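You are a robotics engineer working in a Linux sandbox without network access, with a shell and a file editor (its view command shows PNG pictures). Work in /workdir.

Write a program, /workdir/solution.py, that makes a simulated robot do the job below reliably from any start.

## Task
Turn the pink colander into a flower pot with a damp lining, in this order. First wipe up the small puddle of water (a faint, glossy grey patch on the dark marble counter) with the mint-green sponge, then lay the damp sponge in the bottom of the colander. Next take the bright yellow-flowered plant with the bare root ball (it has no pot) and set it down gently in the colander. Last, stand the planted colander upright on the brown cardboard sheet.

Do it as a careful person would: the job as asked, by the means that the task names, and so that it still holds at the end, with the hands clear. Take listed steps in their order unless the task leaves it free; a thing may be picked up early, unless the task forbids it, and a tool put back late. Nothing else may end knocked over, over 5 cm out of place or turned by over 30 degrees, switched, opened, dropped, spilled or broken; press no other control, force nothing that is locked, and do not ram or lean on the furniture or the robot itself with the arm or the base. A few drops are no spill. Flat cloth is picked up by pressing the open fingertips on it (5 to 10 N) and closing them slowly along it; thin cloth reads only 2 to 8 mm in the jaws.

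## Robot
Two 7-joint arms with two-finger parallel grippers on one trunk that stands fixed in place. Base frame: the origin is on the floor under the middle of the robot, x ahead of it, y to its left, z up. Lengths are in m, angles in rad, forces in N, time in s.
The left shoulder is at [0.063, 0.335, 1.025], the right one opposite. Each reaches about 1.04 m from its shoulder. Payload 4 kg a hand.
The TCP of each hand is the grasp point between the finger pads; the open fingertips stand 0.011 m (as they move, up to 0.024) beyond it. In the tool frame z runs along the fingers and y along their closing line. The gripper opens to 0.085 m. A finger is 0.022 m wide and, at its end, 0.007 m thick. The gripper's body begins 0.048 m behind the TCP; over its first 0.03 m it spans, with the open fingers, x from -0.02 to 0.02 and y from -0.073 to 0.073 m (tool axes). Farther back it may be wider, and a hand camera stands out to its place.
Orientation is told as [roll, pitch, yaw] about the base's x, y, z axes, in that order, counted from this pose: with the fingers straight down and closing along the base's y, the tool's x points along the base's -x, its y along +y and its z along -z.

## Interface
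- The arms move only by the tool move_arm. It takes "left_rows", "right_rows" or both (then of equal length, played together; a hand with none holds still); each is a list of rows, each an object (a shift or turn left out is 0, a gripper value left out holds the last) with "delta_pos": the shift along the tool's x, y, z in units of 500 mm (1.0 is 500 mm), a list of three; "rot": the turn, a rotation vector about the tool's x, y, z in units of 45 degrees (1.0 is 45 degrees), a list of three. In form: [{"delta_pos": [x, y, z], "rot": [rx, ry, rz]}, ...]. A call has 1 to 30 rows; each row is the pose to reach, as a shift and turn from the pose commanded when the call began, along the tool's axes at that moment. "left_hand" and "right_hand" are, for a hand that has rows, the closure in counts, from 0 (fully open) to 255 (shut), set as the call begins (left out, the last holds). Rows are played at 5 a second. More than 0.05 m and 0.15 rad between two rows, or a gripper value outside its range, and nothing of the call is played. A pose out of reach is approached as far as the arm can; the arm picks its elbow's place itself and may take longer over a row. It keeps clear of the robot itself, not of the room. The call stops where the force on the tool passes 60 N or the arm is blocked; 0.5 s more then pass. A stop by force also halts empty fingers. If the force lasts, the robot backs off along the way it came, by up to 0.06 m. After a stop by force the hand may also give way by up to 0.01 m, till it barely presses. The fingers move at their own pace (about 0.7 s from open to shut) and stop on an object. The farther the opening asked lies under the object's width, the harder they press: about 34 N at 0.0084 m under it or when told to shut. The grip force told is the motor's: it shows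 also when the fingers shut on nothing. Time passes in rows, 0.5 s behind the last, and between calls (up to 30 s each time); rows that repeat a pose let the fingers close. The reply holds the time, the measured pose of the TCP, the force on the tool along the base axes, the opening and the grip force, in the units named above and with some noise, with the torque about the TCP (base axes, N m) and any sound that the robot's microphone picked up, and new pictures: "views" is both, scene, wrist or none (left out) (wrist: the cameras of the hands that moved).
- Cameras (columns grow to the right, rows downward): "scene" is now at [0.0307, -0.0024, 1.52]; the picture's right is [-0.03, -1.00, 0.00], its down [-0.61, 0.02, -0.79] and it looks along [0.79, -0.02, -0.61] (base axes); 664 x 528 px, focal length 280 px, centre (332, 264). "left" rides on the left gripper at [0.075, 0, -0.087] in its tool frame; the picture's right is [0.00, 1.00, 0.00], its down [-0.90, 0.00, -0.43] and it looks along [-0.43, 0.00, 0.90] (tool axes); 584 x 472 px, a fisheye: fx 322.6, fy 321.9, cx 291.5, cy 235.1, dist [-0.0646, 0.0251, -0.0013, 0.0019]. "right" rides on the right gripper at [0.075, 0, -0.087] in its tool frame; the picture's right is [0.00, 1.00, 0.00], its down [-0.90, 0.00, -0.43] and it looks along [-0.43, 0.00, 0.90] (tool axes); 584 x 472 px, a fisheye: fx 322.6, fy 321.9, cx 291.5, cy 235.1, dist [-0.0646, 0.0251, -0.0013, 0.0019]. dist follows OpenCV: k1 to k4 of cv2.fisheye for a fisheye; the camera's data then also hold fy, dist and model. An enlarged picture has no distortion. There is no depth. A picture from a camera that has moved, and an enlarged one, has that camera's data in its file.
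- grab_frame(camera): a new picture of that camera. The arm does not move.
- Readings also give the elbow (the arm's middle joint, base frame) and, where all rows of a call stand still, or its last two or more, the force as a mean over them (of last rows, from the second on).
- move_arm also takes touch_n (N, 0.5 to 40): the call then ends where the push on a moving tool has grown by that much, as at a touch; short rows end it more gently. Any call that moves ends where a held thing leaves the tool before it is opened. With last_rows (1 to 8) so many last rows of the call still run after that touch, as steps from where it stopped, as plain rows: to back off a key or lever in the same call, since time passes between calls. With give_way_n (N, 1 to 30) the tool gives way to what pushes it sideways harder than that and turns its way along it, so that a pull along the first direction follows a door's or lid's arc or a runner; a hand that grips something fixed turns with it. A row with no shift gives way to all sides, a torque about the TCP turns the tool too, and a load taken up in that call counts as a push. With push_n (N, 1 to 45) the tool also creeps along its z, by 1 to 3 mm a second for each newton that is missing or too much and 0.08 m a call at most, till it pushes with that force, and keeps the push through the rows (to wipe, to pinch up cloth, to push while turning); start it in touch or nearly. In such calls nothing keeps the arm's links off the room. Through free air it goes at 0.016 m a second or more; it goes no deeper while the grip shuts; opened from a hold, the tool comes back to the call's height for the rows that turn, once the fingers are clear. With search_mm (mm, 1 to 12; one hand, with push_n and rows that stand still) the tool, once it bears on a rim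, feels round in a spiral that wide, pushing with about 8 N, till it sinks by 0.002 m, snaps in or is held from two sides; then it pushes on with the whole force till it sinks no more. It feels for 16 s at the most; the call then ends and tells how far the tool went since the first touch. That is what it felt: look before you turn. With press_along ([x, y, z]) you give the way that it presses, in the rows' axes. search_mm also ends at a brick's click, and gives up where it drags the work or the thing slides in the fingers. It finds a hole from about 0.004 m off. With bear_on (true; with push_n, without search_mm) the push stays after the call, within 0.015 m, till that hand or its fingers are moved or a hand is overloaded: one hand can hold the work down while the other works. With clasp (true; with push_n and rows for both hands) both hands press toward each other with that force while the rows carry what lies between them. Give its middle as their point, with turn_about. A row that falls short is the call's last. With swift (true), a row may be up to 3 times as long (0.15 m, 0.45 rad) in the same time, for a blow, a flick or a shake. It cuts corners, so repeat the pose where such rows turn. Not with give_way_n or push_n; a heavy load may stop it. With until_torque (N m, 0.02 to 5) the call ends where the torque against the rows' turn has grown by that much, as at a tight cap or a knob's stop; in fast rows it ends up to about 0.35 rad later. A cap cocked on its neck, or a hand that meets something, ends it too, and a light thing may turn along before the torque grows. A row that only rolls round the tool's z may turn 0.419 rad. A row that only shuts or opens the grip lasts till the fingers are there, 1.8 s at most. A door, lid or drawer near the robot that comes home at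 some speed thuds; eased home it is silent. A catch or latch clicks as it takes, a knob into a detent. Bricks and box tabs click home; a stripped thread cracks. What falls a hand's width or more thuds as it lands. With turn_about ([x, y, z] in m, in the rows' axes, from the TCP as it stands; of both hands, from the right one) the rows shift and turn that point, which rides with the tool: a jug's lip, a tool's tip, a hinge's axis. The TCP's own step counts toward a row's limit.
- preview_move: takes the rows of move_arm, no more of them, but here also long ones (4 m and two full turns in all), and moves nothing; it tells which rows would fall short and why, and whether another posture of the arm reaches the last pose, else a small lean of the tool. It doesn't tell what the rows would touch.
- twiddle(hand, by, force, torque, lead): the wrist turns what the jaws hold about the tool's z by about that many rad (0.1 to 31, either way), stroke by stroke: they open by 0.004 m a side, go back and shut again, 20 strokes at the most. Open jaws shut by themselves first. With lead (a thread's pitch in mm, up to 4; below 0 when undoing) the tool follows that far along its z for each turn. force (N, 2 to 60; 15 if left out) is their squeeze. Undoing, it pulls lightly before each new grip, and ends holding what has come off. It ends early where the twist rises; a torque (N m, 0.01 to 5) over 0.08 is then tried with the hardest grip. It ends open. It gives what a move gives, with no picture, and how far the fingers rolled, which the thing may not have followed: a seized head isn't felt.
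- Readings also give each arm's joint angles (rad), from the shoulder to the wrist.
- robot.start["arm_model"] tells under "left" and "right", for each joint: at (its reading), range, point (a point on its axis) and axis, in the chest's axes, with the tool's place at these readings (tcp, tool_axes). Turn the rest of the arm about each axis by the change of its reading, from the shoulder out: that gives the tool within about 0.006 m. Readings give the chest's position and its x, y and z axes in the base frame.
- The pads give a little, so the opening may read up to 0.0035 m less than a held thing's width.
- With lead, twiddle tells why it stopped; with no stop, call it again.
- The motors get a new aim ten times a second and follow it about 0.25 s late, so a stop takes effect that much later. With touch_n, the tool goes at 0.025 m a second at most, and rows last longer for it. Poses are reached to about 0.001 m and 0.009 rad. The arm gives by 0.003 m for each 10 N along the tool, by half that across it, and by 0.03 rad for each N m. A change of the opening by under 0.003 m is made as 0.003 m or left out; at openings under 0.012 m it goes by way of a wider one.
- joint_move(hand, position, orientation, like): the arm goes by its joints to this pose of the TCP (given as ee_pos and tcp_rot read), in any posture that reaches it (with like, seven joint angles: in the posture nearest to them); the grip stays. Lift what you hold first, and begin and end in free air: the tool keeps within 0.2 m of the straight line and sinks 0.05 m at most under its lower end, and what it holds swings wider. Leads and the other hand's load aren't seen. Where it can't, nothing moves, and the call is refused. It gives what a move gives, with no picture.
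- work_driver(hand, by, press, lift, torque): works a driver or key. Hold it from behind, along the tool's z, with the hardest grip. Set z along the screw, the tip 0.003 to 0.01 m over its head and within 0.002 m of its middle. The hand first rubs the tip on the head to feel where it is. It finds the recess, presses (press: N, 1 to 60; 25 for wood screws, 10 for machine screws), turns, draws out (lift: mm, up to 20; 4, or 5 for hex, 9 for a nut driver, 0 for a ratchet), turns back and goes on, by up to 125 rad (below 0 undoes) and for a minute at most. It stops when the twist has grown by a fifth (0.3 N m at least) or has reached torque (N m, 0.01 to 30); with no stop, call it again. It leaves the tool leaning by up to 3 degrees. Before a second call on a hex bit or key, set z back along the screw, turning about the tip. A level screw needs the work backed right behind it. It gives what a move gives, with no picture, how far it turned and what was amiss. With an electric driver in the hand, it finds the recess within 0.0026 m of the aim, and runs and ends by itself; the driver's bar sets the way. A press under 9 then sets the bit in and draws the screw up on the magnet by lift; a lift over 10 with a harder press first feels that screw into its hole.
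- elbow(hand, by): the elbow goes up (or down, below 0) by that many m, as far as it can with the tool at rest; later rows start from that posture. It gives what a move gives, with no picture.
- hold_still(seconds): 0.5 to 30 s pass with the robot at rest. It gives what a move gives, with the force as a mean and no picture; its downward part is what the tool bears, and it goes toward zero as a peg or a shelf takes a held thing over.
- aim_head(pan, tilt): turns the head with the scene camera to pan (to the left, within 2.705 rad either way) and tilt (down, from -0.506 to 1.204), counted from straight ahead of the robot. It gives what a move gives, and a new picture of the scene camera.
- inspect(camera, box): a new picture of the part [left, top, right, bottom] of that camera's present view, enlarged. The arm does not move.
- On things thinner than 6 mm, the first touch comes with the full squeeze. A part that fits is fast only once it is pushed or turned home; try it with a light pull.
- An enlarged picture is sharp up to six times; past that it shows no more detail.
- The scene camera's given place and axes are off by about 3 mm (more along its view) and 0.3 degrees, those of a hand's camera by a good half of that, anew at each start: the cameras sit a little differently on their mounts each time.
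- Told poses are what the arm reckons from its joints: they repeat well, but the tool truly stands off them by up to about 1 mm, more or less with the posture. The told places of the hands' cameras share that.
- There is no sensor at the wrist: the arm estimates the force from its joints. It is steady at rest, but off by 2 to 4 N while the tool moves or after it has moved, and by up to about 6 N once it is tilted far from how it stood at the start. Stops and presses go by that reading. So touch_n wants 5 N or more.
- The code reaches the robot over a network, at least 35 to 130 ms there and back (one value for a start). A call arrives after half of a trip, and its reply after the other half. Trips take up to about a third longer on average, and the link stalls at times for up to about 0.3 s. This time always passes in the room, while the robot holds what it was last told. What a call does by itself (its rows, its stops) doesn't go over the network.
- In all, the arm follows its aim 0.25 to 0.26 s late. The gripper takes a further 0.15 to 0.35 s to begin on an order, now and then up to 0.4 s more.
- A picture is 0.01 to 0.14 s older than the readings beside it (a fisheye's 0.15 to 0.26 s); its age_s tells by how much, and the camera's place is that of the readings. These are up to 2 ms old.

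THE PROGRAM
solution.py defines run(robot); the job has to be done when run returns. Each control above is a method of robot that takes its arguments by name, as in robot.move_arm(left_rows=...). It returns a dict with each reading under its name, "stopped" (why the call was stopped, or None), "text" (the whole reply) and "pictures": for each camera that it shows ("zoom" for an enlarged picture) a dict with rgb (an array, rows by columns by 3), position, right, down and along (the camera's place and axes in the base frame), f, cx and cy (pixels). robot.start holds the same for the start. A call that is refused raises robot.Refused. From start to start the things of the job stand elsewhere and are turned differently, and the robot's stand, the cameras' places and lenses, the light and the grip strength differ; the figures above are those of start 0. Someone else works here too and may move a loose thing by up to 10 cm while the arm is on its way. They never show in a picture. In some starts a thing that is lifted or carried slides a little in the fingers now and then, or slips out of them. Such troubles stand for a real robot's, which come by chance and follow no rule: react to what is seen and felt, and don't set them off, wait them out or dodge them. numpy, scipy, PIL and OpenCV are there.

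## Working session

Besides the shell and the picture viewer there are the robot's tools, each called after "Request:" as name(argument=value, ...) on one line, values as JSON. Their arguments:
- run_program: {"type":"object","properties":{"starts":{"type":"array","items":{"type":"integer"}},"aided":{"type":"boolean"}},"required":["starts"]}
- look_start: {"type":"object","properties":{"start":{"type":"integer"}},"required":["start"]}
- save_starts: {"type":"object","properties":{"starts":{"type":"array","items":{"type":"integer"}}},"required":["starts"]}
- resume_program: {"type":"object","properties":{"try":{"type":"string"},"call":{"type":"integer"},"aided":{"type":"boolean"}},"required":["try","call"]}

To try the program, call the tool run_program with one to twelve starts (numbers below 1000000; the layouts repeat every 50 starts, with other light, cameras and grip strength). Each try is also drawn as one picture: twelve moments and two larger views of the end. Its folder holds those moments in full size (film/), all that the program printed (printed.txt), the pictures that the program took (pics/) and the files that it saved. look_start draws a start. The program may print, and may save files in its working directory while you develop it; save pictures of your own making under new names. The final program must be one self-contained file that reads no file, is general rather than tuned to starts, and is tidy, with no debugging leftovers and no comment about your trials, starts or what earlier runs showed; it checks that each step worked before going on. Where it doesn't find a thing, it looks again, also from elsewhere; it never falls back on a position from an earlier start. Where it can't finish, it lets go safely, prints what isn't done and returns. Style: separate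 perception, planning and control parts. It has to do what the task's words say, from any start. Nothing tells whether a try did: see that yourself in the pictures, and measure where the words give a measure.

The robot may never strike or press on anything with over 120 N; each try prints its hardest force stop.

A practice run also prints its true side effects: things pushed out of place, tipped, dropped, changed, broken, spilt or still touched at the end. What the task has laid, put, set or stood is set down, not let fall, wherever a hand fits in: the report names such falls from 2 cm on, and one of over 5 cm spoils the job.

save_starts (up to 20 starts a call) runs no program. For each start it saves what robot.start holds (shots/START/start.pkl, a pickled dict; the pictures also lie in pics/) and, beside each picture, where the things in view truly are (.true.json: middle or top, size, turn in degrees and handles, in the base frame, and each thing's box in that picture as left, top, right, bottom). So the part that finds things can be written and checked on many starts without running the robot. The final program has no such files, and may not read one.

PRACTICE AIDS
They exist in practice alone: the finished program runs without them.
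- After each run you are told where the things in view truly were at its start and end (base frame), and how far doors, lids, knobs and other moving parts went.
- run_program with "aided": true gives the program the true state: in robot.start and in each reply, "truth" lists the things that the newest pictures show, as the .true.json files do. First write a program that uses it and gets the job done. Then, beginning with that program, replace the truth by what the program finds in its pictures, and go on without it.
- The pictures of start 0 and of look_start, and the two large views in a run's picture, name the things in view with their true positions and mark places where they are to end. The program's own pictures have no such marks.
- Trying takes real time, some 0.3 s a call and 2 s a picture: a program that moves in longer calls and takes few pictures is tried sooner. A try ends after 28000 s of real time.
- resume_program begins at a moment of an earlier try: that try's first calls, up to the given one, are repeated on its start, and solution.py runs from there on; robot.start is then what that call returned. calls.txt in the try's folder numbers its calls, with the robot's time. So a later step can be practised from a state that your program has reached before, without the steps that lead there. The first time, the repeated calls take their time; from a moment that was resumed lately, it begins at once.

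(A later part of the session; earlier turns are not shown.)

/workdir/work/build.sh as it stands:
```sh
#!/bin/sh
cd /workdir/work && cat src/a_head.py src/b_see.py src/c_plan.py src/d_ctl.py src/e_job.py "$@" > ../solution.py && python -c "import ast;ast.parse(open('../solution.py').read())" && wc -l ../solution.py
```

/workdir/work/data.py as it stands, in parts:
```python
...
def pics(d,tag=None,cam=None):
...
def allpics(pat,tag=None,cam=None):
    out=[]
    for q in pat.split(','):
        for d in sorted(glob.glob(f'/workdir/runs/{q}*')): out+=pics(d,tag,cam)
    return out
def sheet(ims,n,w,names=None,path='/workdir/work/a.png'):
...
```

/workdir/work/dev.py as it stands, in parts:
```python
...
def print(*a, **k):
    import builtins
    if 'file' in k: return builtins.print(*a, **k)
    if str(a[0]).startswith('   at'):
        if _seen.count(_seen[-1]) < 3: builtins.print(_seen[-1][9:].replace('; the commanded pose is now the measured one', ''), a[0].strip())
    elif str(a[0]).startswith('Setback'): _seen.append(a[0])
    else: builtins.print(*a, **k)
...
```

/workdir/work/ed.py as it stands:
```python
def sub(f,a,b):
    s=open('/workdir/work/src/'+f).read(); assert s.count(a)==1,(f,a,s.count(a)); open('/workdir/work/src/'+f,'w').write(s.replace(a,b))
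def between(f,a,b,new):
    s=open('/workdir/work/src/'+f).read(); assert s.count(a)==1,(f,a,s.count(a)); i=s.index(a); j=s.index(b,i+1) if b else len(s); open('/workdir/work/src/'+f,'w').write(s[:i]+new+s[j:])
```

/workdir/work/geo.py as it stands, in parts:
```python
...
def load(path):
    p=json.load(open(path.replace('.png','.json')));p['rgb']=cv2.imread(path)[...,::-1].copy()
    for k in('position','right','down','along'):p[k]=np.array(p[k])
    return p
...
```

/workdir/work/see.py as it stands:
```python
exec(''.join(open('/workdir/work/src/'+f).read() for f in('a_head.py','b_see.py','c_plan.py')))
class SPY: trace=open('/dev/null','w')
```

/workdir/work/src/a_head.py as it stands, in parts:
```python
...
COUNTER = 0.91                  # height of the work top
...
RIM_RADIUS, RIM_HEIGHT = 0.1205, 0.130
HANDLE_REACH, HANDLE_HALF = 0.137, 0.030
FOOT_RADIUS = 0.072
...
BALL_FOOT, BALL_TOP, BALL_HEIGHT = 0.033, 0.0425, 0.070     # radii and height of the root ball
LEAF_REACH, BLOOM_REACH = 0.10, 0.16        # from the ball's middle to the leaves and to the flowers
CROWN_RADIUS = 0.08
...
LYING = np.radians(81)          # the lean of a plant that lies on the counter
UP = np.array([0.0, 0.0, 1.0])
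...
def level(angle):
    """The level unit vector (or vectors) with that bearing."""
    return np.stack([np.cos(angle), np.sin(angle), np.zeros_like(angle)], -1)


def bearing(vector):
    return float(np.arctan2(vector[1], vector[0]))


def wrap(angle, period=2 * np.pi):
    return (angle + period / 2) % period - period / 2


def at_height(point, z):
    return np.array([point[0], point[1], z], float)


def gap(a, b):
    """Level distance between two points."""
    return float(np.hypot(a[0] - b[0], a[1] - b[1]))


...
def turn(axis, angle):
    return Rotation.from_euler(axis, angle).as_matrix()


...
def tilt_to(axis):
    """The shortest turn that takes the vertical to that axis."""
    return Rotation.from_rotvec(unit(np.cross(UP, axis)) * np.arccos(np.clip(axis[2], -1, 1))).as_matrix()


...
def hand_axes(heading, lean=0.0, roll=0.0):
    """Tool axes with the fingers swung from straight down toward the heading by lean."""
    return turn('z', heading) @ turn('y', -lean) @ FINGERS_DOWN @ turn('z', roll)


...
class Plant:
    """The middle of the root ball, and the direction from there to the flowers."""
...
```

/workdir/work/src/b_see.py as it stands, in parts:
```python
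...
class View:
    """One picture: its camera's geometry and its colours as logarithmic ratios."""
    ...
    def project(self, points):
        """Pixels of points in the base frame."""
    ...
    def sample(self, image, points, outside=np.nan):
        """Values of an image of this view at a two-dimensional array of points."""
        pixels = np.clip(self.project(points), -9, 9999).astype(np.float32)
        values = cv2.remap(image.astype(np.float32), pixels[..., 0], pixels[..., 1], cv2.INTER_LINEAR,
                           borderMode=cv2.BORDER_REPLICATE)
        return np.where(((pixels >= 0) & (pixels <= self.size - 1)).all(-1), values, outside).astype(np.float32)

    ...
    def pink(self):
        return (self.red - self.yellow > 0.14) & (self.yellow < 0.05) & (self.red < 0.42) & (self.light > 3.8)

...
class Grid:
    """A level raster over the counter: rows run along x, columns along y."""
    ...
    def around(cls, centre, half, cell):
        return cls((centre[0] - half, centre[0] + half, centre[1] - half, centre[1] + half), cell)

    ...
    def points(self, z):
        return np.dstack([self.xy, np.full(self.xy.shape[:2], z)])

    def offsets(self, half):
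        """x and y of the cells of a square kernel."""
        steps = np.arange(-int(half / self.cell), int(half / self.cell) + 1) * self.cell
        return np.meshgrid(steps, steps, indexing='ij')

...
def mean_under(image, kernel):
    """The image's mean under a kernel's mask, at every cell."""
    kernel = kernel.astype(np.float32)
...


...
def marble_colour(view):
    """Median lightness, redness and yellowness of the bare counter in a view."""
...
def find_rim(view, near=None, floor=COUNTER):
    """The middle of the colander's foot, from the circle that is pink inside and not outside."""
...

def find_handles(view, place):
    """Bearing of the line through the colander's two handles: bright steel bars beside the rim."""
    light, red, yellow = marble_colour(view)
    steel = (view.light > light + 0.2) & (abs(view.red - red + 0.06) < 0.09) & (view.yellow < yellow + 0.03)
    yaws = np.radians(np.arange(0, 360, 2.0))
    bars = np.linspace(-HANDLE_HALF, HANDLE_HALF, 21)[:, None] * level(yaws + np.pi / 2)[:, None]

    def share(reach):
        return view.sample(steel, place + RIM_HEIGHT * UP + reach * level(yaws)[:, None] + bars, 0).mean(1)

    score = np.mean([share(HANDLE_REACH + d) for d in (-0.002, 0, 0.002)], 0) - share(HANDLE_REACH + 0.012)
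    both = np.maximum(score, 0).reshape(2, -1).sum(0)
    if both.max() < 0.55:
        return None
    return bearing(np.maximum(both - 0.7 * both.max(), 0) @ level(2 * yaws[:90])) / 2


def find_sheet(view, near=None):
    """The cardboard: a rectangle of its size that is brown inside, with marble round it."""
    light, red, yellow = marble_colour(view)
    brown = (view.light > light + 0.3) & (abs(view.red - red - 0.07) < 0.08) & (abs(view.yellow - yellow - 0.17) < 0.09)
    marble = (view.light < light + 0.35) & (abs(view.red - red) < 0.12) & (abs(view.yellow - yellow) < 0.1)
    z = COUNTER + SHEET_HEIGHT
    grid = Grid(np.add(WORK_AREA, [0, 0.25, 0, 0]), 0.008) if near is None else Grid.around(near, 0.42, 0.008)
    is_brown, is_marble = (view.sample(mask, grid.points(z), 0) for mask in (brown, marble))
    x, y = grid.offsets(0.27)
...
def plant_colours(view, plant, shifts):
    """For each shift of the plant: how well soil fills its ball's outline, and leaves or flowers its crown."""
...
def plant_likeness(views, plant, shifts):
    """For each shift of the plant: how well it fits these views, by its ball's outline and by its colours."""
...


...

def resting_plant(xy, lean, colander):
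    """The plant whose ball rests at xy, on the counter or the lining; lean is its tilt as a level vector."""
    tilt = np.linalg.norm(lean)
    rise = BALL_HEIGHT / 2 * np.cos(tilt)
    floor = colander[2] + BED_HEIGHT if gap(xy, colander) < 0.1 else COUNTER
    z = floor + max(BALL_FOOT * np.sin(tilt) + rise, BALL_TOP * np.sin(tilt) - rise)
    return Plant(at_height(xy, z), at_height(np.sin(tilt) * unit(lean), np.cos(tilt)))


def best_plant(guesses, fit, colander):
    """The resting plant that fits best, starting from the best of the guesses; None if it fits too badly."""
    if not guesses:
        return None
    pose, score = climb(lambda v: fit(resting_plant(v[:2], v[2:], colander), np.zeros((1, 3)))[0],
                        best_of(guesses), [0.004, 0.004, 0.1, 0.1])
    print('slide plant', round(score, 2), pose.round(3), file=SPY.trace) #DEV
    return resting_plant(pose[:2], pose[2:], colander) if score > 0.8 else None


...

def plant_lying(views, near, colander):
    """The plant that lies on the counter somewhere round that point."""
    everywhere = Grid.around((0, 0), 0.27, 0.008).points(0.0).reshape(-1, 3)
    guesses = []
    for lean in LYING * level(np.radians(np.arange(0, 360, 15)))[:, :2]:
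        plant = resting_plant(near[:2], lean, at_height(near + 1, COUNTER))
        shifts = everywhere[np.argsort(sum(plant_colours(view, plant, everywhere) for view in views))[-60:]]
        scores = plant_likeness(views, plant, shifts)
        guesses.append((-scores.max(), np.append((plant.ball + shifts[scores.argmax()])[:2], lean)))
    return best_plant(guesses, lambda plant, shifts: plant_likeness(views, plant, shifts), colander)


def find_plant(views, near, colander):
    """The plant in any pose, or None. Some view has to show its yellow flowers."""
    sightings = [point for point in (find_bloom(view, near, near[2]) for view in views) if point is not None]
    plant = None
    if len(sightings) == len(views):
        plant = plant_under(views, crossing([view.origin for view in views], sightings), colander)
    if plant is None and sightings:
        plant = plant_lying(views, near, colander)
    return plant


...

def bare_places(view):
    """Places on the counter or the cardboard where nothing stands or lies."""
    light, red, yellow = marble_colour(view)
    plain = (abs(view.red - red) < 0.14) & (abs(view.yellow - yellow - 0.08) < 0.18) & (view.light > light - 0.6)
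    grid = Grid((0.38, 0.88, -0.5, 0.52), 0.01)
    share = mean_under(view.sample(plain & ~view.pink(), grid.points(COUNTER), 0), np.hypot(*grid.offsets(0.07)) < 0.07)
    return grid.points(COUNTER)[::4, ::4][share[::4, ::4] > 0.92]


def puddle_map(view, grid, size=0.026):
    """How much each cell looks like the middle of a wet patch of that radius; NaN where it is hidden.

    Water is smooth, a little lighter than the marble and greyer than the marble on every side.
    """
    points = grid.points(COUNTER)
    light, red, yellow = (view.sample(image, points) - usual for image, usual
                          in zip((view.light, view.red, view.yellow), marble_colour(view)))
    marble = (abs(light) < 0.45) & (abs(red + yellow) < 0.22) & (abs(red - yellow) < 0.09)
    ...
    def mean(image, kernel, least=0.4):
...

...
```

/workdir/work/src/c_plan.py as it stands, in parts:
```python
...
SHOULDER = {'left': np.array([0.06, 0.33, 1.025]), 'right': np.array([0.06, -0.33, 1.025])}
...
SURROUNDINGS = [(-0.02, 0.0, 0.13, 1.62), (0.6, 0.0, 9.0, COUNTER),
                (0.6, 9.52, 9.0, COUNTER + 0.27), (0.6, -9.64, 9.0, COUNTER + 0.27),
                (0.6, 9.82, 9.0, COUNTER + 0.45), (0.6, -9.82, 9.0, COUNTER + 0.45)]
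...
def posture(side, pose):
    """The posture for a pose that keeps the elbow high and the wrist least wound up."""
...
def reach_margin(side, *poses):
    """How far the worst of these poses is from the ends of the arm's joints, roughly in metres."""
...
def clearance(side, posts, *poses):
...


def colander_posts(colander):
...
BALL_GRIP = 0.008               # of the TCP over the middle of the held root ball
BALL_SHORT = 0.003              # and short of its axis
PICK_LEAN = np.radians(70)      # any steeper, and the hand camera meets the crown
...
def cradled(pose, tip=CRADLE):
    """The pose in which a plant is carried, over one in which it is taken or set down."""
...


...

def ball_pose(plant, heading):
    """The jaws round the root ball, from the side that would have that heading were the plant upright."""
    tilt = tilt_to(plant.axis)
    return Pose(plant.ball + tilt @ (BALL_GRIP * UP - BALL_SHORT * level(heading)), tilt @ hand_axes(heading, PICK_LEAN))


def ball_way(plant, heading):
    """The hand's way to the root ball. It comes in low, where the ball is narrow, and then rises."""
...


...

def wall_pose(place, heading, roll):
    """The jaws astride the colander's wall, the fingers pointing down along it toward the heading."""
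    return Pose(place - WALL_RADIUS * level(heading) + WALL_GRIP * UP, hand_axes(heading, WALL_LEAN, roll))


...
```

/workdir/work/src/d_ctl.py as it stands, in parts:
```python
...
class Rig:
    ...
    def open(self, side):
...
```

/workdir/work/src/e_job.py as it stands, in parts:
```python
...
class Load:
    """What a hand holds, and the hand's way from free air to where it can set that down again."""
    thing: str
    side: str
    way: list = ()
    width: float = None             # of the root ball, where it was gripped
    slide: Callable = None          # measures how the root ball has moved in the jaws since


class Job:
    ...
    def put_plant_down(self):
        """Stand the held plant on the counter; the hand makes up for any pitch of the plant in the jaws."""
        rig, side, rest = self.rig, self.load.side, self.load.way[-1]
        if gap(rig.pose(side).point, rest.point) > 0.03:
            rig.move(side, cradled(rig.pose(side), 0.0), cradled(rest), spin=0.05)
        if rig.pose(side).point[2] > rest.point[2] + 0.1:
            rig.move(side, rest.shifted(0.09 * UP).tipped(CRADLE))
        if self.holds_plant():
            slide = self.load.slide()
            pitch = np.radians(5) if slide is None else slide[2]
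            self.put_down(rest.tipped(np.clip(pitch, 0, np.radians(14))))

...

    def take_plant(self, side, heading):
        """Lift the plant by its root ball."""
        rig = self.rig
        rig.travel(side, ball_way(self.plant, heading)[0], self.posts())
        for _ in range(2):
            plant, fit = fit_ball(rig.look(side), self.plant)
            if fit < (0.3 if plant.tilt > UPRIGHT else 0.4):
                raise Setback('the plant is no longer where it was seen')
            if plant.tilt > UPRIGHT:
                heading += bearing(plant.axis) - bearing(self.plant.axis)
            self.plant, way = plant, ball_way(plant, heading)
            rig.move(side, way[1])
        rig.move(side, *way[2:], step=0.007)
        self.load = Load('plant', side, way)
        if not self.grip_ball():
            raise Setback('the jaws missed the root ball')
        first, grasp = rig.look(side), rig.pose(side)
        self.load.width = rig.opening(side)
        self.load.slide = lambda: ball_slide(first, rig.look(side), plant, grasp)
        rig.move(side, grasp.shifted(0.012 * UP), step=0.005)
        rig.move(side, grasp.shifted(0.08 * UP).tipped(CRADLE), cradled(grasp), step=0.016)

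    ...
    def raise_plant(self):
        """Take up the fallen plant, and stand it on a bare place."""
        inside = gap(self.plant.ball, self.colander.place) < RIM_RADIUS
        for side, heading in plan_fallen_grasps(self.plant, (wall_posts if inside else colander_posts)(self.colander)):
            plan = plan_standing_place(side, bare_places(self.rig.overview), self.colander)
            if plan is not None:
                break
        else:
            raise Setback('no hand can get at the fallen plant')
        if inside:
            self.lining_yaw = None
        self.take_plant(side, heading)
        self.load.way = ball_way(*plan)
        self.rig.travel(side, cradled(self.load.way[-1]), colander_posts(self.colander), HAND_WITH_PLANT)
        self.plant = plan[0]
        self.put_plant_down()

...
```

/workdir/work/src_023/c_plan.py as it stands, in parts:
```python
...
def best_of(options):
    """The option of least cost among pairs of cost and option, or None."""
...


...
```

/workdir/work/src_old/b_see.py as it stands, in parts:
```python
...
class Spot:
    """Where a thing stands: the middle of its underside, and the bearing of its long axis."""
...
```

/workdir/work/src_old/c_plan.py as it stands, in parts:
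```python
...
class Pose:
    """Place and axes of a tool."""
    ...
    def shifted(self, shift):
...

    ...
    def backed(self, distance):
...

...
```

View /workdir/work/a.png

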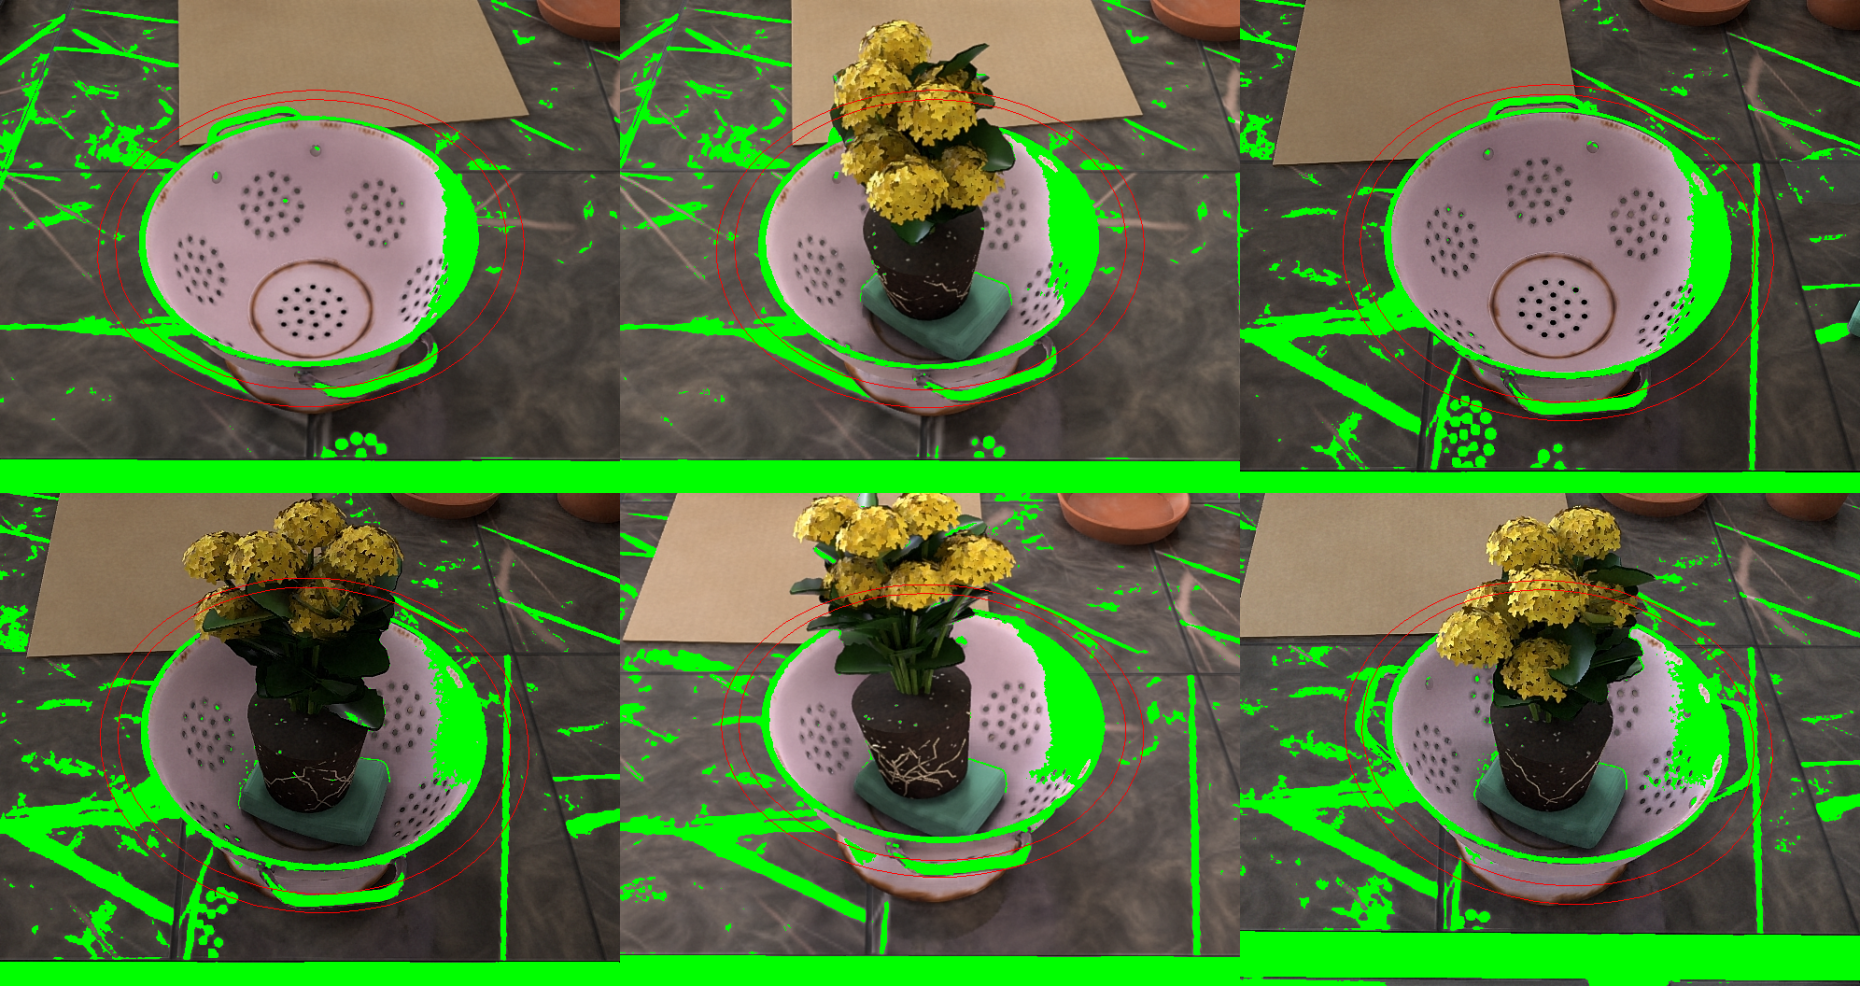

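```bash
cd /workdir/work; cat > t24.py <<'E'
from data import *
from see import *
import pickle
D=[]
for p in allpics('045,046,040,043,031,027'):
    if p['cam']=='zoom' and p['tag'].endswith('survey') and 'colander' in p['truth']:
        t=p['truth']['colander']; view=View(p)
        if t['tilt']>3 or t['centre'][0]>.7: continue
        place=find_rim(view,at_height(t['centre'],COUNTER))
        if place is None: continue
        light, red, yellow = marble_colour(view)
        steel = (view.light > light + 0.2) & (abs(view.red - red + 0.06) < 0.09) & (view.yellow < yellow + 0.03)
        D.append((p['file'],place,np.radians(t['yaw']),view,steel))
print(len(D))
pickle.dump([d[:3] for d in D],open('handles.pkl','wb'))
g=Grid((0.10,0.17,-0.07,0.07),0.0005)
ims=[]
for z in (0.112,0.116,0.12,0.124,0.128,0.132):
    acc=0
    for f,place,yaw,view,steel in D:
        for h in (0,np.pi):
            acc=acc+view.sample(steel,place+g.points(z)@turn('z',yaw+h).T,0)
    acc/=2*len(D); ims.append(np.clip(acc*300,0,255)); print(z,acc[50:].max().round(2), g.xy[50:][np.unravel_index(acc[50:].argmax(),acc[50:].shape)])
sheet(ims,2,840)
E
python t24.py
```

```text
bash:  8511 Killed                     python t24.py
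```

View /workdir/work/a.png

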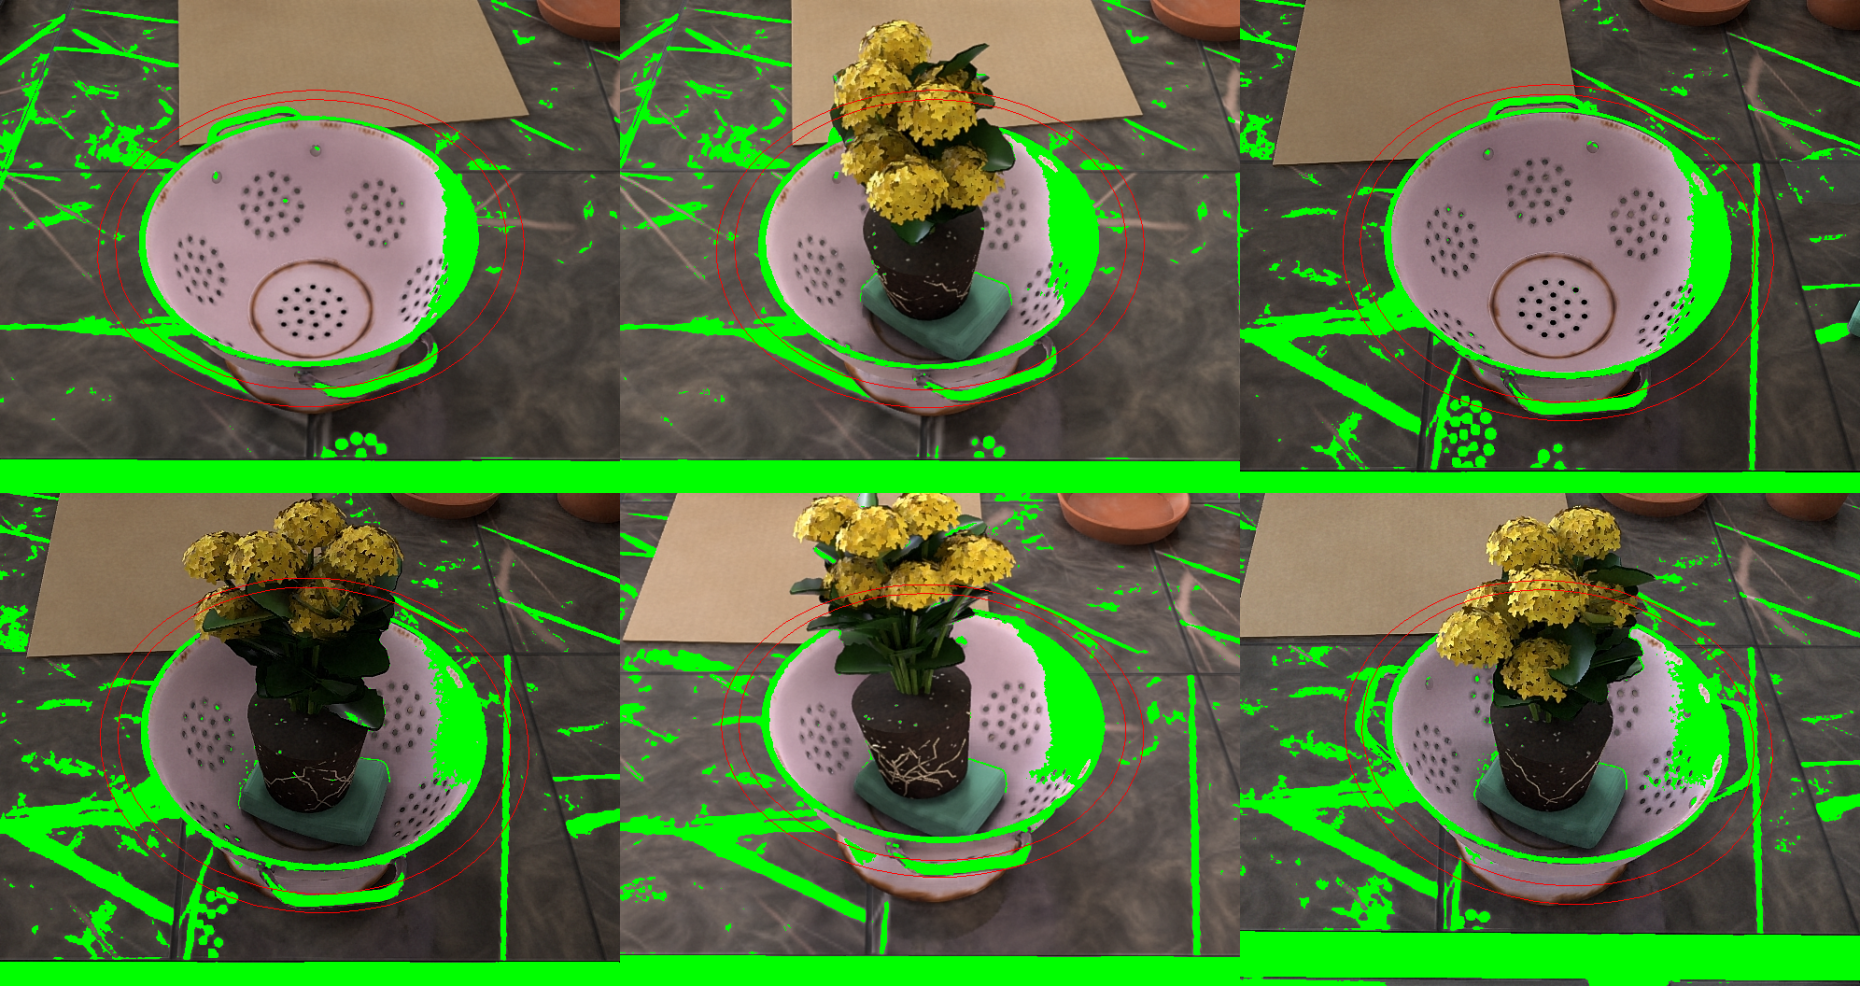

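```bash
cd /workdir/work; cat > t24.py <<'E'
from data import *
from see import *
import pickle
g=Grid((0.10,0.17,-0.07,0.07),0.0005)
Z=(0.112,0.116,0.12,0.124,0.128,0.132); acc=[0]*6; D=[]
for d in sorted(glob.glob('/workdir/runs/04[0356]*')+glob.glob('/workdir/runs/027*')):
  for p in pics(d,cam='zoom'):
    if p['tag'].endswith('survey') and 'colander' in p['truth']:
        t=p['truth']['colander']; view=View(p)
        if t['tilt']>3 or t['centre'][0]>.7: continue
        place=find_rim(view,at_height(t['centre'],COUNTER))
        if place is None: continue
        light, red, yellow = marble_colour(view)
        steel = (view.light > light + 0.2) & (abs(view.red - red + 0.06) < 0.09) & (view.yellow < yellow + 0.03)
        yaw=np.radians(t['yaw']); D.append((p['file'],place,yaw))
        for i,z in enumerate(Z):
          for h in (0,np.pi): acc[i]=acc[i]+view.sample(steel,place+g.points(z)@turn('z',yaw+h).T,0)
print(len(D)); pickle.dump(D,open('handles.pkl','wb'))
ims=[]
for z,a in zip(Z,acc):
    a=a/2/len(D); ims.append(np.clip(a*300,0,255)); print(z,a[55:].max().round(2), g.xy[55:][np.unravel_index(a[55:].argmax(),a[55:].shape)])
sheet(ims,2,700,Z)
E
python t24.py
```

```text
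251
0.112 0.65 [0.136 0.032]
0.116 0.75 [0.1275 0.0465]
0.12 0.94 [ 0.133 -0.019]
0.124 0.96 [0.1355 0.0235]
0.128 0.92 [0.135 0.015]
0.132 0.7 [ 0.133 -0.005]
```

View /workdir/work/a.png

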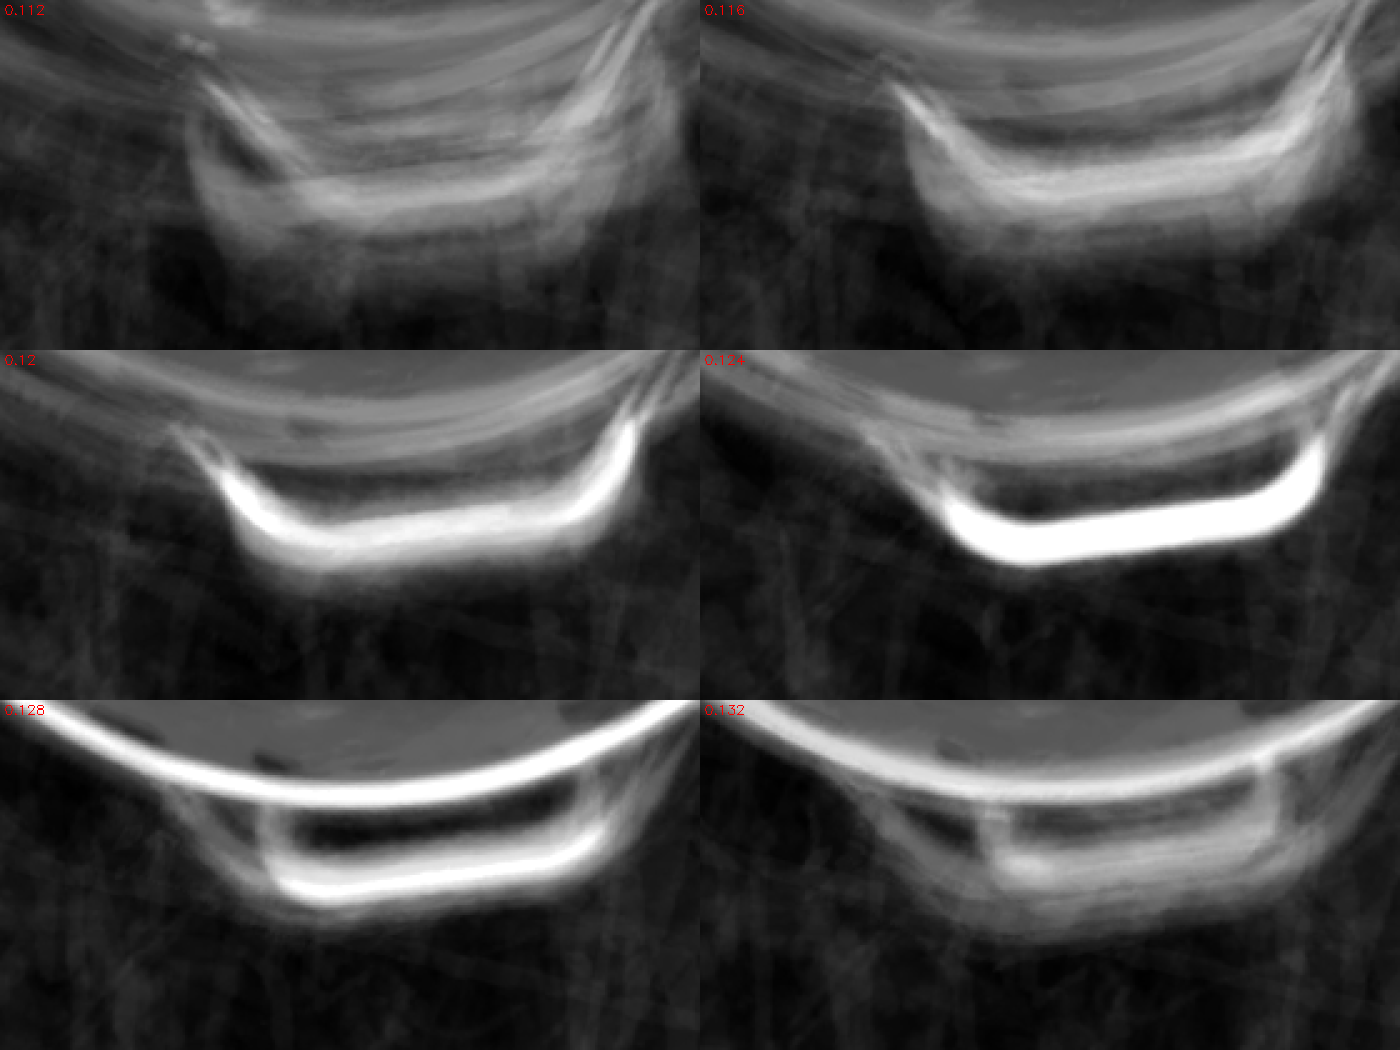

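```bash
cd /workdir/work; cat > /tmp/e.py <<'E'
from ed import *
between('b_see.py','def find_handles(','def find_sheet(','''def find_handles(view, place):
    """Bearing of the line through the colander's two handles: bright steel bows beside the rim."""
    light, red, yellow = marble_colour(view)
    steel = (view.light > light + 0.2) & (abs(view.red - red + 0.06) < 0.09) & (view.yellow < yellow + 0.03)
    yaws = np.radians(np.arange(0, 360, 1.0))

    def share(half):
        points = np.vstack([half, np.multiply(half, [1, -1, 1])])
        return view.sample(steel, place + points @ turn('z', yaws[:, None]).transpose(0, 2, 1), 0).mean(1)

    bar = np.linspace([HANDLE_REACH, 0.002, HANDLE_HEIGHT], [HANDLE_REACH, HANDLE_HALF, HANDLE_HEIGHT], 6)
    legs = bar[-1] + np.linspace([-0.003, 0.006, -0.001], [-0.011, 0.013, -0.005], 4)
    score = share(bar) + share(legs) - share(bar + [0.009, 0, 0]) - share(bar + [0.002, HANDLE_HALF + 0.012, 0])
    both = (np.maximum(score, 0) ** 2).reshape(2, -1).sum(0)
    print('slide handles', both.max().round(2), both[abs(wrap(yaws[:180] - yaws[both.argmax()], np.pi)) > 0.3].max().round(2), file=SPY.trace) #DEV
    return float(yaws[both.argmax()]) if both.max() > 0.5 else None


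''')
sub('a_head.py','HANDLE_REACH, HANDLE_HALF = 0.137, 0.030','HANDLE_REACH, HANDLE_HALF, HANDLE_HEIGHT = 0.1365, 0.027, 0.1245')
E
PYTHONPATH=. python /tmp/e.py; cat > t25.py <<'E'
from data import *
import see,io
from see import *
from geo import load
import pickle
R=[]
for f,place,yaw in pickle.load(open('handles.pkl','rb')):
    see.SPY.trace=io.StringIO(); y=find_handles(View(load(f)),place)
    a,b=map(float,see.SPY.trace.getvalue().split()[2:])
    R.append((a,b,np.nan if y is None else np.degrees(wrap(y-yaw,np.pi)),f[14:]))
A=np.array([r[:3] for r in R]); print(np.nanpercentile(A,[0,5,50,95,100],axis=0))
for r in sorted(R,key=lambda r:r[0]-r[1])[:8]: print(r)
E
python t25.py
```

```text
[[0.3   0.22  5.   ]
 [3.105 0.625 6.   ]
 [6.3   1.34  7.   ]
 [7.94  2.125 8.   ]
 [8.    2.9   9.   ]]
(0.32, 0.27, nan, '040_start11/pics/046_zoom.png')
(0.3, 0.22, nan, '040_start11/pics/065_zoom.png')
(3.28, 2.9, np.float64(5.999999999999996), '046_start21/pics/112_zoom.png')
(2.95, 1.43, np.float64(8.00000000000001), '043_start5/pics/262_zoom.png')
(2.38, 0.84, np.float64(7.999999999999986), '046_start20/pics/171_zoom.png')
(3.01, 1.36, np.float64(8.00000000000001), '043_start5/pics/202_zoom.png')
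(3.03, 1.32, np.float64(8.00000000000001), '043_start5/pics/302_zoom.png')
(3.07, 1.33, np.float64(8.00000000000001), '043_start5/pics/322_zoom.png')
```

```bash
cd /workdir/work; cat > /tmp/e.py <<'E'
from ed import *
sub('b_see.py','if score > 0.8 else None','if score > 0.95 else None')
between('b_see.py','def plant_lying(','def find_plant(','''def plant_around(views, near, colander):
    """The plant that stands or lies on the counter somewhere round that point."""
    everywhere = Grid.around((0, 0), 0.27, 0.008).points(0.0).reshape(-1, 3)
    guesses = []
    for lean in [np.zeros(2), *LYING * level(np.radians(np.arange(0, 360, 15)))[:, :2]]:
        plant = resting_plant(near[:2], lean)
        shifts = everywhere[np.argsort(sum(plant_colours(view, plant, everywhere) for view in views))[-60:]]
        scores = plant_likeness(views, plant, shifts)
        guesses.append((-scores.max(), np.append((plant.ball + shifts[scores.argmax()])[:2], lean)))
    return best_plant(guesses, lambda plant, shifts: plant_likeness(views, plant, shifts), colander)


''')
sub('b_see.py','plant = plant_lying(views, near, colander)','plant = plant_around(views, near, colander)')
sub('b_see.py','def resting_plant(xy, lean, colander):','def resting_plant(xy, lean, colander=None):')
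sub('b_see.py','if gap(xy, colander) < 0.1 else COUNTER','if colander is not None and gap(xy, colander) < 0.1 else COUNTER')
between('b_see.py','def bare_places(','def puddle_map(','''def bare_places(view, plant):
    """Places on the counter or the cardboard where nothing but that plant stands or lies."""
    light, red, yellow = marble_colour(view)
    plain = (abs(view.red - red) < 0.14) & (abs(view.yellow - yellow - 0.08) < 0.18) & (view.light > light - 0.6)
    plain = (plain & ~view.pink()).astype(np.uint8)
    for middle in (plant.ball + reach * plant.axis for reach in (0.0, LEAF_REACH, BLOOM_REACH)):
        ring = middle + CROWN_RADIUS * level(np.linspace(0, 2 * np.pi, 16, endpoint=False)) @ view.axes
        cv2.fillConvexPoly(plain, view.project(ring).astype(np.int32), 1)
    grid = Grid((0.38, 0.88, -0.5, 0.52), 0.01)
    share = mean_under(view.sample(plain, grid.points(COUNTER), 0), np.hypot(*grid.offsets(0.07)) < 0.07)
    return grid.points(COUNTER)[::4, ::4][share[::4, ::4] > 0.92]


''')
between('c_plan.py','def ball_pose(','def wall_pose(','''def ball_way(plant, heading, flatter=0.0):
    """The hand's way to the root ball, from the side that would have that heading were the plant upright.

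    It comes in low, where the ball is narrow, and then rises.
    """
    tilt = tilt_to(plant.axis)
    grasp = Pose(plant.ball + tilt @ (BALL_GRIP * UP - BALL_SHORT * level(heading)),
                 tilt @ hand_axes(heading, PICK_LEAN + flatter))
    low = grasp.shifted(-0.012 * plant.axis)
    return [grasp.backed(0.12).shifted(0.03 * UP), low.backed(0.065),
            low.shifted(-0.04 * tilt @ level(heading)), low, grasp]


def ball_options(side, plant, posts, headings, flatter=0.0, leeway=-0.04):
    """Cost and heading of each way in which that arm can get its jaws round the root ball."""
    for heading in np.radians(headings):
        way = ball_way(plant, heading, flatter)
        margin = reach_margin(side, way[0], way[3], cradled(way[4]))
        if margin > 0:
            room, outer = (clearance(side, near, way[0], way[1], way[3]) for near in (posts, SURROUNDINGS))
            if room > 0.002 and outer > leeway:
                yield -min(margin, 0.04) - 2 * min(room, 0.06) - 2 * min(outer, 0.01), heading


def plan_standing_grasp(plant, posts):
    """The heading for the right hand, which does the planting, to take a standing plant from the side."""
    return best_of([(cost + 0.03 * abs(heading - np.radians(45)), heading)
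                    for cost, heading in ball_options('right', plant, posts, np.arange(-20, 101, 3))])


def plan_fallen_grasps(plant, posts):
    """Arm, heading and added lean for taking a fallen plant from above: each arm's best, the better first."""
    fallen = bearing(plant.axis)
    headings = np.degrees(fallen) + np.arange(-40, 41, 5)
    plans = []
    for side in SHOULDER:
        options = [(cost + 0.2 * abs(heading - fallen) + 0.3 * flatter, (side, heading, flatter))
                   for flatter in np.radians([0, 10, 20, 27, 34])
                   for cost, heading in ball_options(side, plant, posts, headings, flatter)]
        plans += sorted(options)[:1]
    return [plan for _, plan in sorted(plans)]


def plan_standing_place(side, places, colander):
    """The plant as that arm can stand it on a bare place, for the right hand to take it; and the heading.

    Places near the middle of the counter's depth keep the plant within reach should it topple.
    """
    posts = colander_posts(colander)
    options = []
    for place in places:
        plant = Plant(place + BALL_HEIGHT / 2 * UP, UP)
        if gap(place, colander.place) > 0.25 and place[1] > colander.place[1]:
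            takes = [cost for cost, _ in ball_options('right', plant, posts, np.arange(0, 91, 10), leeway=0.008)]
            for cost, heading in ball_options(side, plant, posts, np.arange(-50, 91, 10), leeway=0.008) if takes else ():
                cost += min(takes) + 0.01 * abs(heading - np.radians(35)) + 0.4 * abs(place[0] - 0.58)
                options.append((cost, (plant, heading)))
    return best_of(options)


''')
sub('e_job.py',"    width: float = None             # of the root ball, where it was gripped\n","    pitch: float = 0.0              # of the plant away from the hand, as it was gripped\n    width: float = None             # of the root ball, where it was gripped\n")
sub('e_job.py','''            slide = self.load.slide()
            pitch = np.radians(5) if slide is None else slide[2]
''','''            slide = self.load.slide and self.load.slide()
            pitch = self.load.pitch + (np.radians(5) if slide is None else slide[2])
''')
sub('e_job.py','def take_plant(self, side, heading):','def take_plant(self, side, heading, flatter=0.0):')
sub('e_job.py','ball_way(self.plant, heading)[0]','ball_way(self.plant, heading, flatter)[0]')
sub('e_job.py','plant, ball_way(plant, heading)','plant, ball_way(plant, heading, flatter)')
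sub('e_job.py',"Load('plant', side, way)","Load('plant', side, way, flatter)")
sub('e_job.py','for side, heading in plan_fallen_grasps','for side, heading, flatter in plan_fallen_grasps')
sub('e_job.py','bare_places(self.rig.overview)','bare_places(self.rig.overview, self.plant)')
sub('e_job.py','        self.take_plant(side, heading)\n','        self.take_plant(side, heading, flatter)\n')
E
PYTHONPATH=. python /tmp/e.py; grep -n ball_pose src/*; cat > t26.py <<'E'
from see import *
import time
# reach map for lying plants
col=Spot(np.array([0.48,-0.03,COUNTER]),0.3)
for d in range(0,360,45):
    print('dir',d)
    for x in (0.42,0.55,0.68,0.76,0.82,0.88):
        row=[]
        for y in (-0.3,0.0,0.2,0.3,0.42):
            if gap((x,y),col.place)<.17: row.append('   in    '); continue
            pl=resting_plant(np.array([x,y]),LYING*level(np.radians(d))[:2])
            P=plan_fallen_grasps(pl,colander_posts(col))
            row.append('   --    ' if not P else f"{P[0][0][0]}{np.degrees(wrap(P[0][1]-np.radians(d))):+4.0f}/{np.degrees(P[0][2]):2.0f} ")
        print(x,*row)
E
time python t26.py
```

```text
dir 0
0.42 r  +0/ 0     in     l  +0/ 0  l  +0/ 0  l  +0/ 0 
0.55 r  +0/ 0     in     l  -5/ 0  l  +0/ 0  l  +0/ 0 
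0.68 r  +0/20  l -35/10  l  +0/20  l  +0/20  l  +0/20 
0.76 r  +0/27  l -15/27  l  +0/27  l  +0/27  l  +0/27 
0.82 r  +0/34  l -20/34  l  +0/34  l  +0/34  l  +0/34 
0.88    --        --        --        --        --    
dir 45
0.42 r  +0/ 0     in     l  +0/ 0  l  +0/ 0  l  +5/ 0 
0.55 r  +0/ 0     in     l  +0/ 0  l  +0/ 0  l  +0/10 
0.68 r -20/ 0  l -20/ 0  l -20/ 0  l -20/ 0  l  +0/20 
0.76 r -20/10  l -35/ 0  l -30/ 0  l -20/10  l -10/20 
0.82 r -20/20  l -40/ 0  l -30/10  l -25/20  l -20/27 
0.88 r -25/27  l -40/27  l -40/10  l -30/20  l -20/34 
dir 90
0.42 r  +0/ 0     in     l  +0/ 0  l  +0/ 0  l  +0/ 0 
0.55 r  +0/ 0     in     l  +0/ 0  l  +0/ 0  l  +0/ 0 
0.68 r -10/ 0     --     l -15/ 0  l -10/ 0  l -10/ 0 
0.76 r -25/ 0  r -35/ 0  l -25/ 0  l -25/ 0  l -20/ 0 
0.82 r -30/ 0  r -40/ 0  l -35/ 0  l -35/ 0  l -30/10 
0.88 r -40/ 0  r -40/27  l -40/ 0  l -40/ 0  l -40/10 
dir 135
0.42 r  +0/ 0     in     r -15/ 0  l  +0/ 0  l  -5/ 0 
0.55 r  +0/ 0     in     r -25/ 0  l  +0/ 0  l  -5/ 0 
0.68 r -15/ 0     --     r -40/ 0  l -15/ 0  l -15/ 0 
0.76 r -30/ 0     --        --     l -35/ 0  l -30/ 0 
0.82    --        --        --        --     l -40/ 0 
0.88    --        --        --        --        --    
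dir 180
0.42 l +30/ 0     in     r -15/ 0  r -30/ 0     --    
0.55    --        in        --        --        --    
0.68    --        --        --        --        --    
0.76    --        --        --        --        --    
0.82    --        --        --        --        --    
0.88    --        --        --        --        --    
dir 225
0.42 r  +0/ 0     in     l  +0/ 0  l  +0/ 0  l  -5/ 0 
0.55 r  +0/ 0     in     l  +5/ 0  l  +0/ 0  l  +0/ 0 
0.68 r +15/ 0     --     l +20/ 0  l +15/ 0     --    
0.76 r +35/ 0  l +40/10  l +30/ 0  l +30/ 0     --    
0.82    --        --     l +40/ 0     --        --    
0.88    --        --        --        --        --    
dir 270
0.42 r  +0/ 0     in     l  +0/ 0  l  +0/ 0  l  +0/ 0 
0.55 r  +0/ 0     in     l  +0/ 0  l  +0/ 0  l  +0/ 0 
0.68 r +10/ 0     --     l +15/ 0  l +10/ 0  l +15/ 0 
0.76 r +25/ 0  l +35/ 0  l +25/ 0  l +25/ 0  l +25/ 0 
0.82 r +35/ 0  l +40/ 0  l +35/ 0  l +30/ 0  l +35/ 0 
0.88 r +40/ 0  l +40/27  l +40/ 0  l +40/ 0  l +40/ 0 
dir 315
0.42 r  +0/ 0     in     l  +0/ 0  l  +0/ 0  l  +0/ 0 
0.55 r  +0/ 0     in     l  +0/ 0  l  +0/ 0  l  +0/ 0 
0.68 r +20/ 0     --     l  +0/20  l +20/ 0  l +20/ 0 
0.76 r +20/10  r +35/ 0  l +10/27  l +20/10  l +25/10 
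0.82 r +25/20  r +40/ 0  l +20/27  l +20/20  l +30/10 
0.88 r +30/20  r +40/27  l +20/34  l +25/27  l +30/20 
real	1m7.103s
user	1m5.906s
sys	0m0.050s
```

```bash
cd /workdir/work; python - <<'E'
import pickle,glob
s=pickle.load(open(sorted(glob.glob('/workdir/shots/*/start.pkl'))[0],'rb'))
for side in('left','right'):
    m=s['arm_model'][side]
    print([ (j['range']) for j in (m['joints'] if 'joints' in m else m)])
E
cat > t27.py <<'E'
from see import *
for side in SHOULDER:
  for xy in ((.55,.3),(.68,.3),(.6,.42)):
    for d in (150,165,180,195,210):
        pl=resting_plant(np.array(xy),LYING*level(np.radians(d))[:2])
        for h in (-30,0,30):
            w=ball_way(pl,np.radians(d+h))
            if side=='left' or h==0: print(side,xy,d,h,posture(side,w[3]).round(1)[3:],posture(side,cradled(w[4])).round(1)[3:],round(reach_margin(side,w[0],w[3],cradled(w[4])),3))
E
python t27.py | head -34
```

```text
left (0.55, 0.3) 150 -30 [ 1.9  0.2  0.5 -2.9] [ 1.3  0.5  1.5 -3. ] -0.05
left (0.55, 0.3) 150 0 [ 1.7 -0.1  0.9 -2.6] [ 0.9  0.1  1.8 -2.7] -0.009
left (0.55, 0.3) 150 30 [ 1.4 -0.5  1.3 -2.3] [ 0.6 -0.4  2.2 -2.7] -0.029
left (0.55, 0.3) 165 -30 [1.8 0.3 0.7 3.1] [1.1 0.5 1.7 3.1] -0.052
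left (0.55, 0.3) 165 0 [ 1.7 -0.1  0.9 -2.9] [ 0.9  0.   1.8 -2.9] -0.035
left (0.55, 0.3) 165 30 [ 1.6 -0.6  1.1 -2.5] [ 0.8 -0.5  2.  -2.9] -0.025
left (0.55, 0.3) 180 -30 [1.7 0.3 0.9 2.9] [0.9 0.5 1.9 2.9] -0.034
left (0.55, 0.3) 180 0 [1.7 0.  0.9 3.1] [ 0.9 -0.   1.8  3.1] -0.048
left (0.55, 0.3) 180 30 [ 1.7 -0.3  0.8 -3. ] [ 1.  -0.5  1.8 -3. ] -0.042
left (0.55, 0.3) 195 -30 [1.5 0.6 1.2 2.4] [0.7 0.4 2.1 2.8] -0.017
left (0.55, 0.3) 195 0 [1.7 0.1 0.9 2.7] [ 0.9 -0.   1.8  2.8] -0.023
left (0.55, 0.3) 195 30 [ 1.9 -0.2  0.6  3.1] [ 1.2 -0.5  1.6  3.1] -0.048
left (0.55, 0.3) 210 -30 [1.4 0.5 1.4 2.2] [0.5 0.4 2.3 2.6] -0.041
left (0.55, 0.3) 210 0 [1.7 0.1 0.9 2.4] [ 0.9 -0.1  1.8  2.6] 0.002
left (0.55, 0.3) 210 30 [ 2.  -0.1  0.4  2.6] [ 1.3 -0.5  1.5  2.9] -0.028
left (0.68, 0.3) 150 -30 [ 1.5  0.1  0.7 -2.7] [ 0.7  0.5  1.7 -2.8] -0.018
left (0.68, 0.3) 150 0 [ 1.2 -0.1  1.1 -2.6] [ 0.   0.1  2.2 -2.6] -0.043
left (0.68, 0.3) 150 30 [ 0.8 -0.5  1.6 -2.5] [ 0.  -0.5  2.4 -2.8] -0.09
left (0.68, 0.3) 165 -30 [ 1.3  0.2  0.9 -3.1] [ 0.2  0.6  2.1 -2.9] -0.046
left (0.68, 0.3) 165 0 [ 1.2 -0.1  1.1 -2.9] [ 0.   0.   2.2 -2.9] -0.045
left (0.68, 0.3) 165 30 [ 1.  -0.6  1.3 -2.7] [ 0.  -0.6  2.3 -3.1] -0.061
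left (0.68, 0.3) 180 -30 [1.2 0.2 1.1 3. ] [ 0.   0.6  2.2 -3. ] -0.043
left (0.68, 0.3) 180 0 [1.2 0.  1.1 3.1] [ 0.  -0.   2.2  3.1] -0.049
left (0.68, 0.3) 180 30 [ 1.2 -0.2  1.  -3.1] [ 0.  -0.6  2.2  2.9] -0.046
left (0.68, 0.3) 195 -30 [0.9 0.5 1.4 2.6] [0.  0.6 2.3 3. ] -0.072
left (0.68, 0.3) 195 0 [1.2 0.1 1.1 2.8] [ 0.  -0.   2.2  2.8] -0.045
left (0.68, 0.3) 195 30 [ 1.4 -0.2  0.8  3. ] [ 0.4 -0.6  1.9  2.9] -0.051
left (0.68, 0.3) 210 -30 [0.7 0.5 1.7 2.5] [0.  0.5 2.4 2.7] -0.099
left (0.68, 0.3) 210 0 [1.1 0.1 1.1 2.5] [ 0.  -0.1  2.2  2.5] -0.042
left (0.68, 0.3) 210 30 [ 1.5 -0.   0.6  2.6] [ 0.8 -0.5  1.6  2.7] -0.012
left (0.6, 0.42) 150 -30 [ 1.8 -0.1  0.5 -2.4] [ 1.2  0.5  1.4 -2.7] -0.013
left (0.6, 0.42) 150 0 [ 1.4 -0.2  1.  -2.3] [ 0.6  0.1  2.  -2.5] 0.003
left (0.6, 0.42) 150 30 [ 1.  -0.5  1.6 -2.3] [ 0.  -0.4  2.5 -2.6] -0.076
left (0.6, 0.42) 165 -30 [ 1.7  0.2  0.6 -2.9] [ 1.   0.5  1.6 -2.9] -0.033Traceback (most recent call last):
  File "<stdin>", line 5, in <module>
TypeError: string indices must be integers, not 'str'
```

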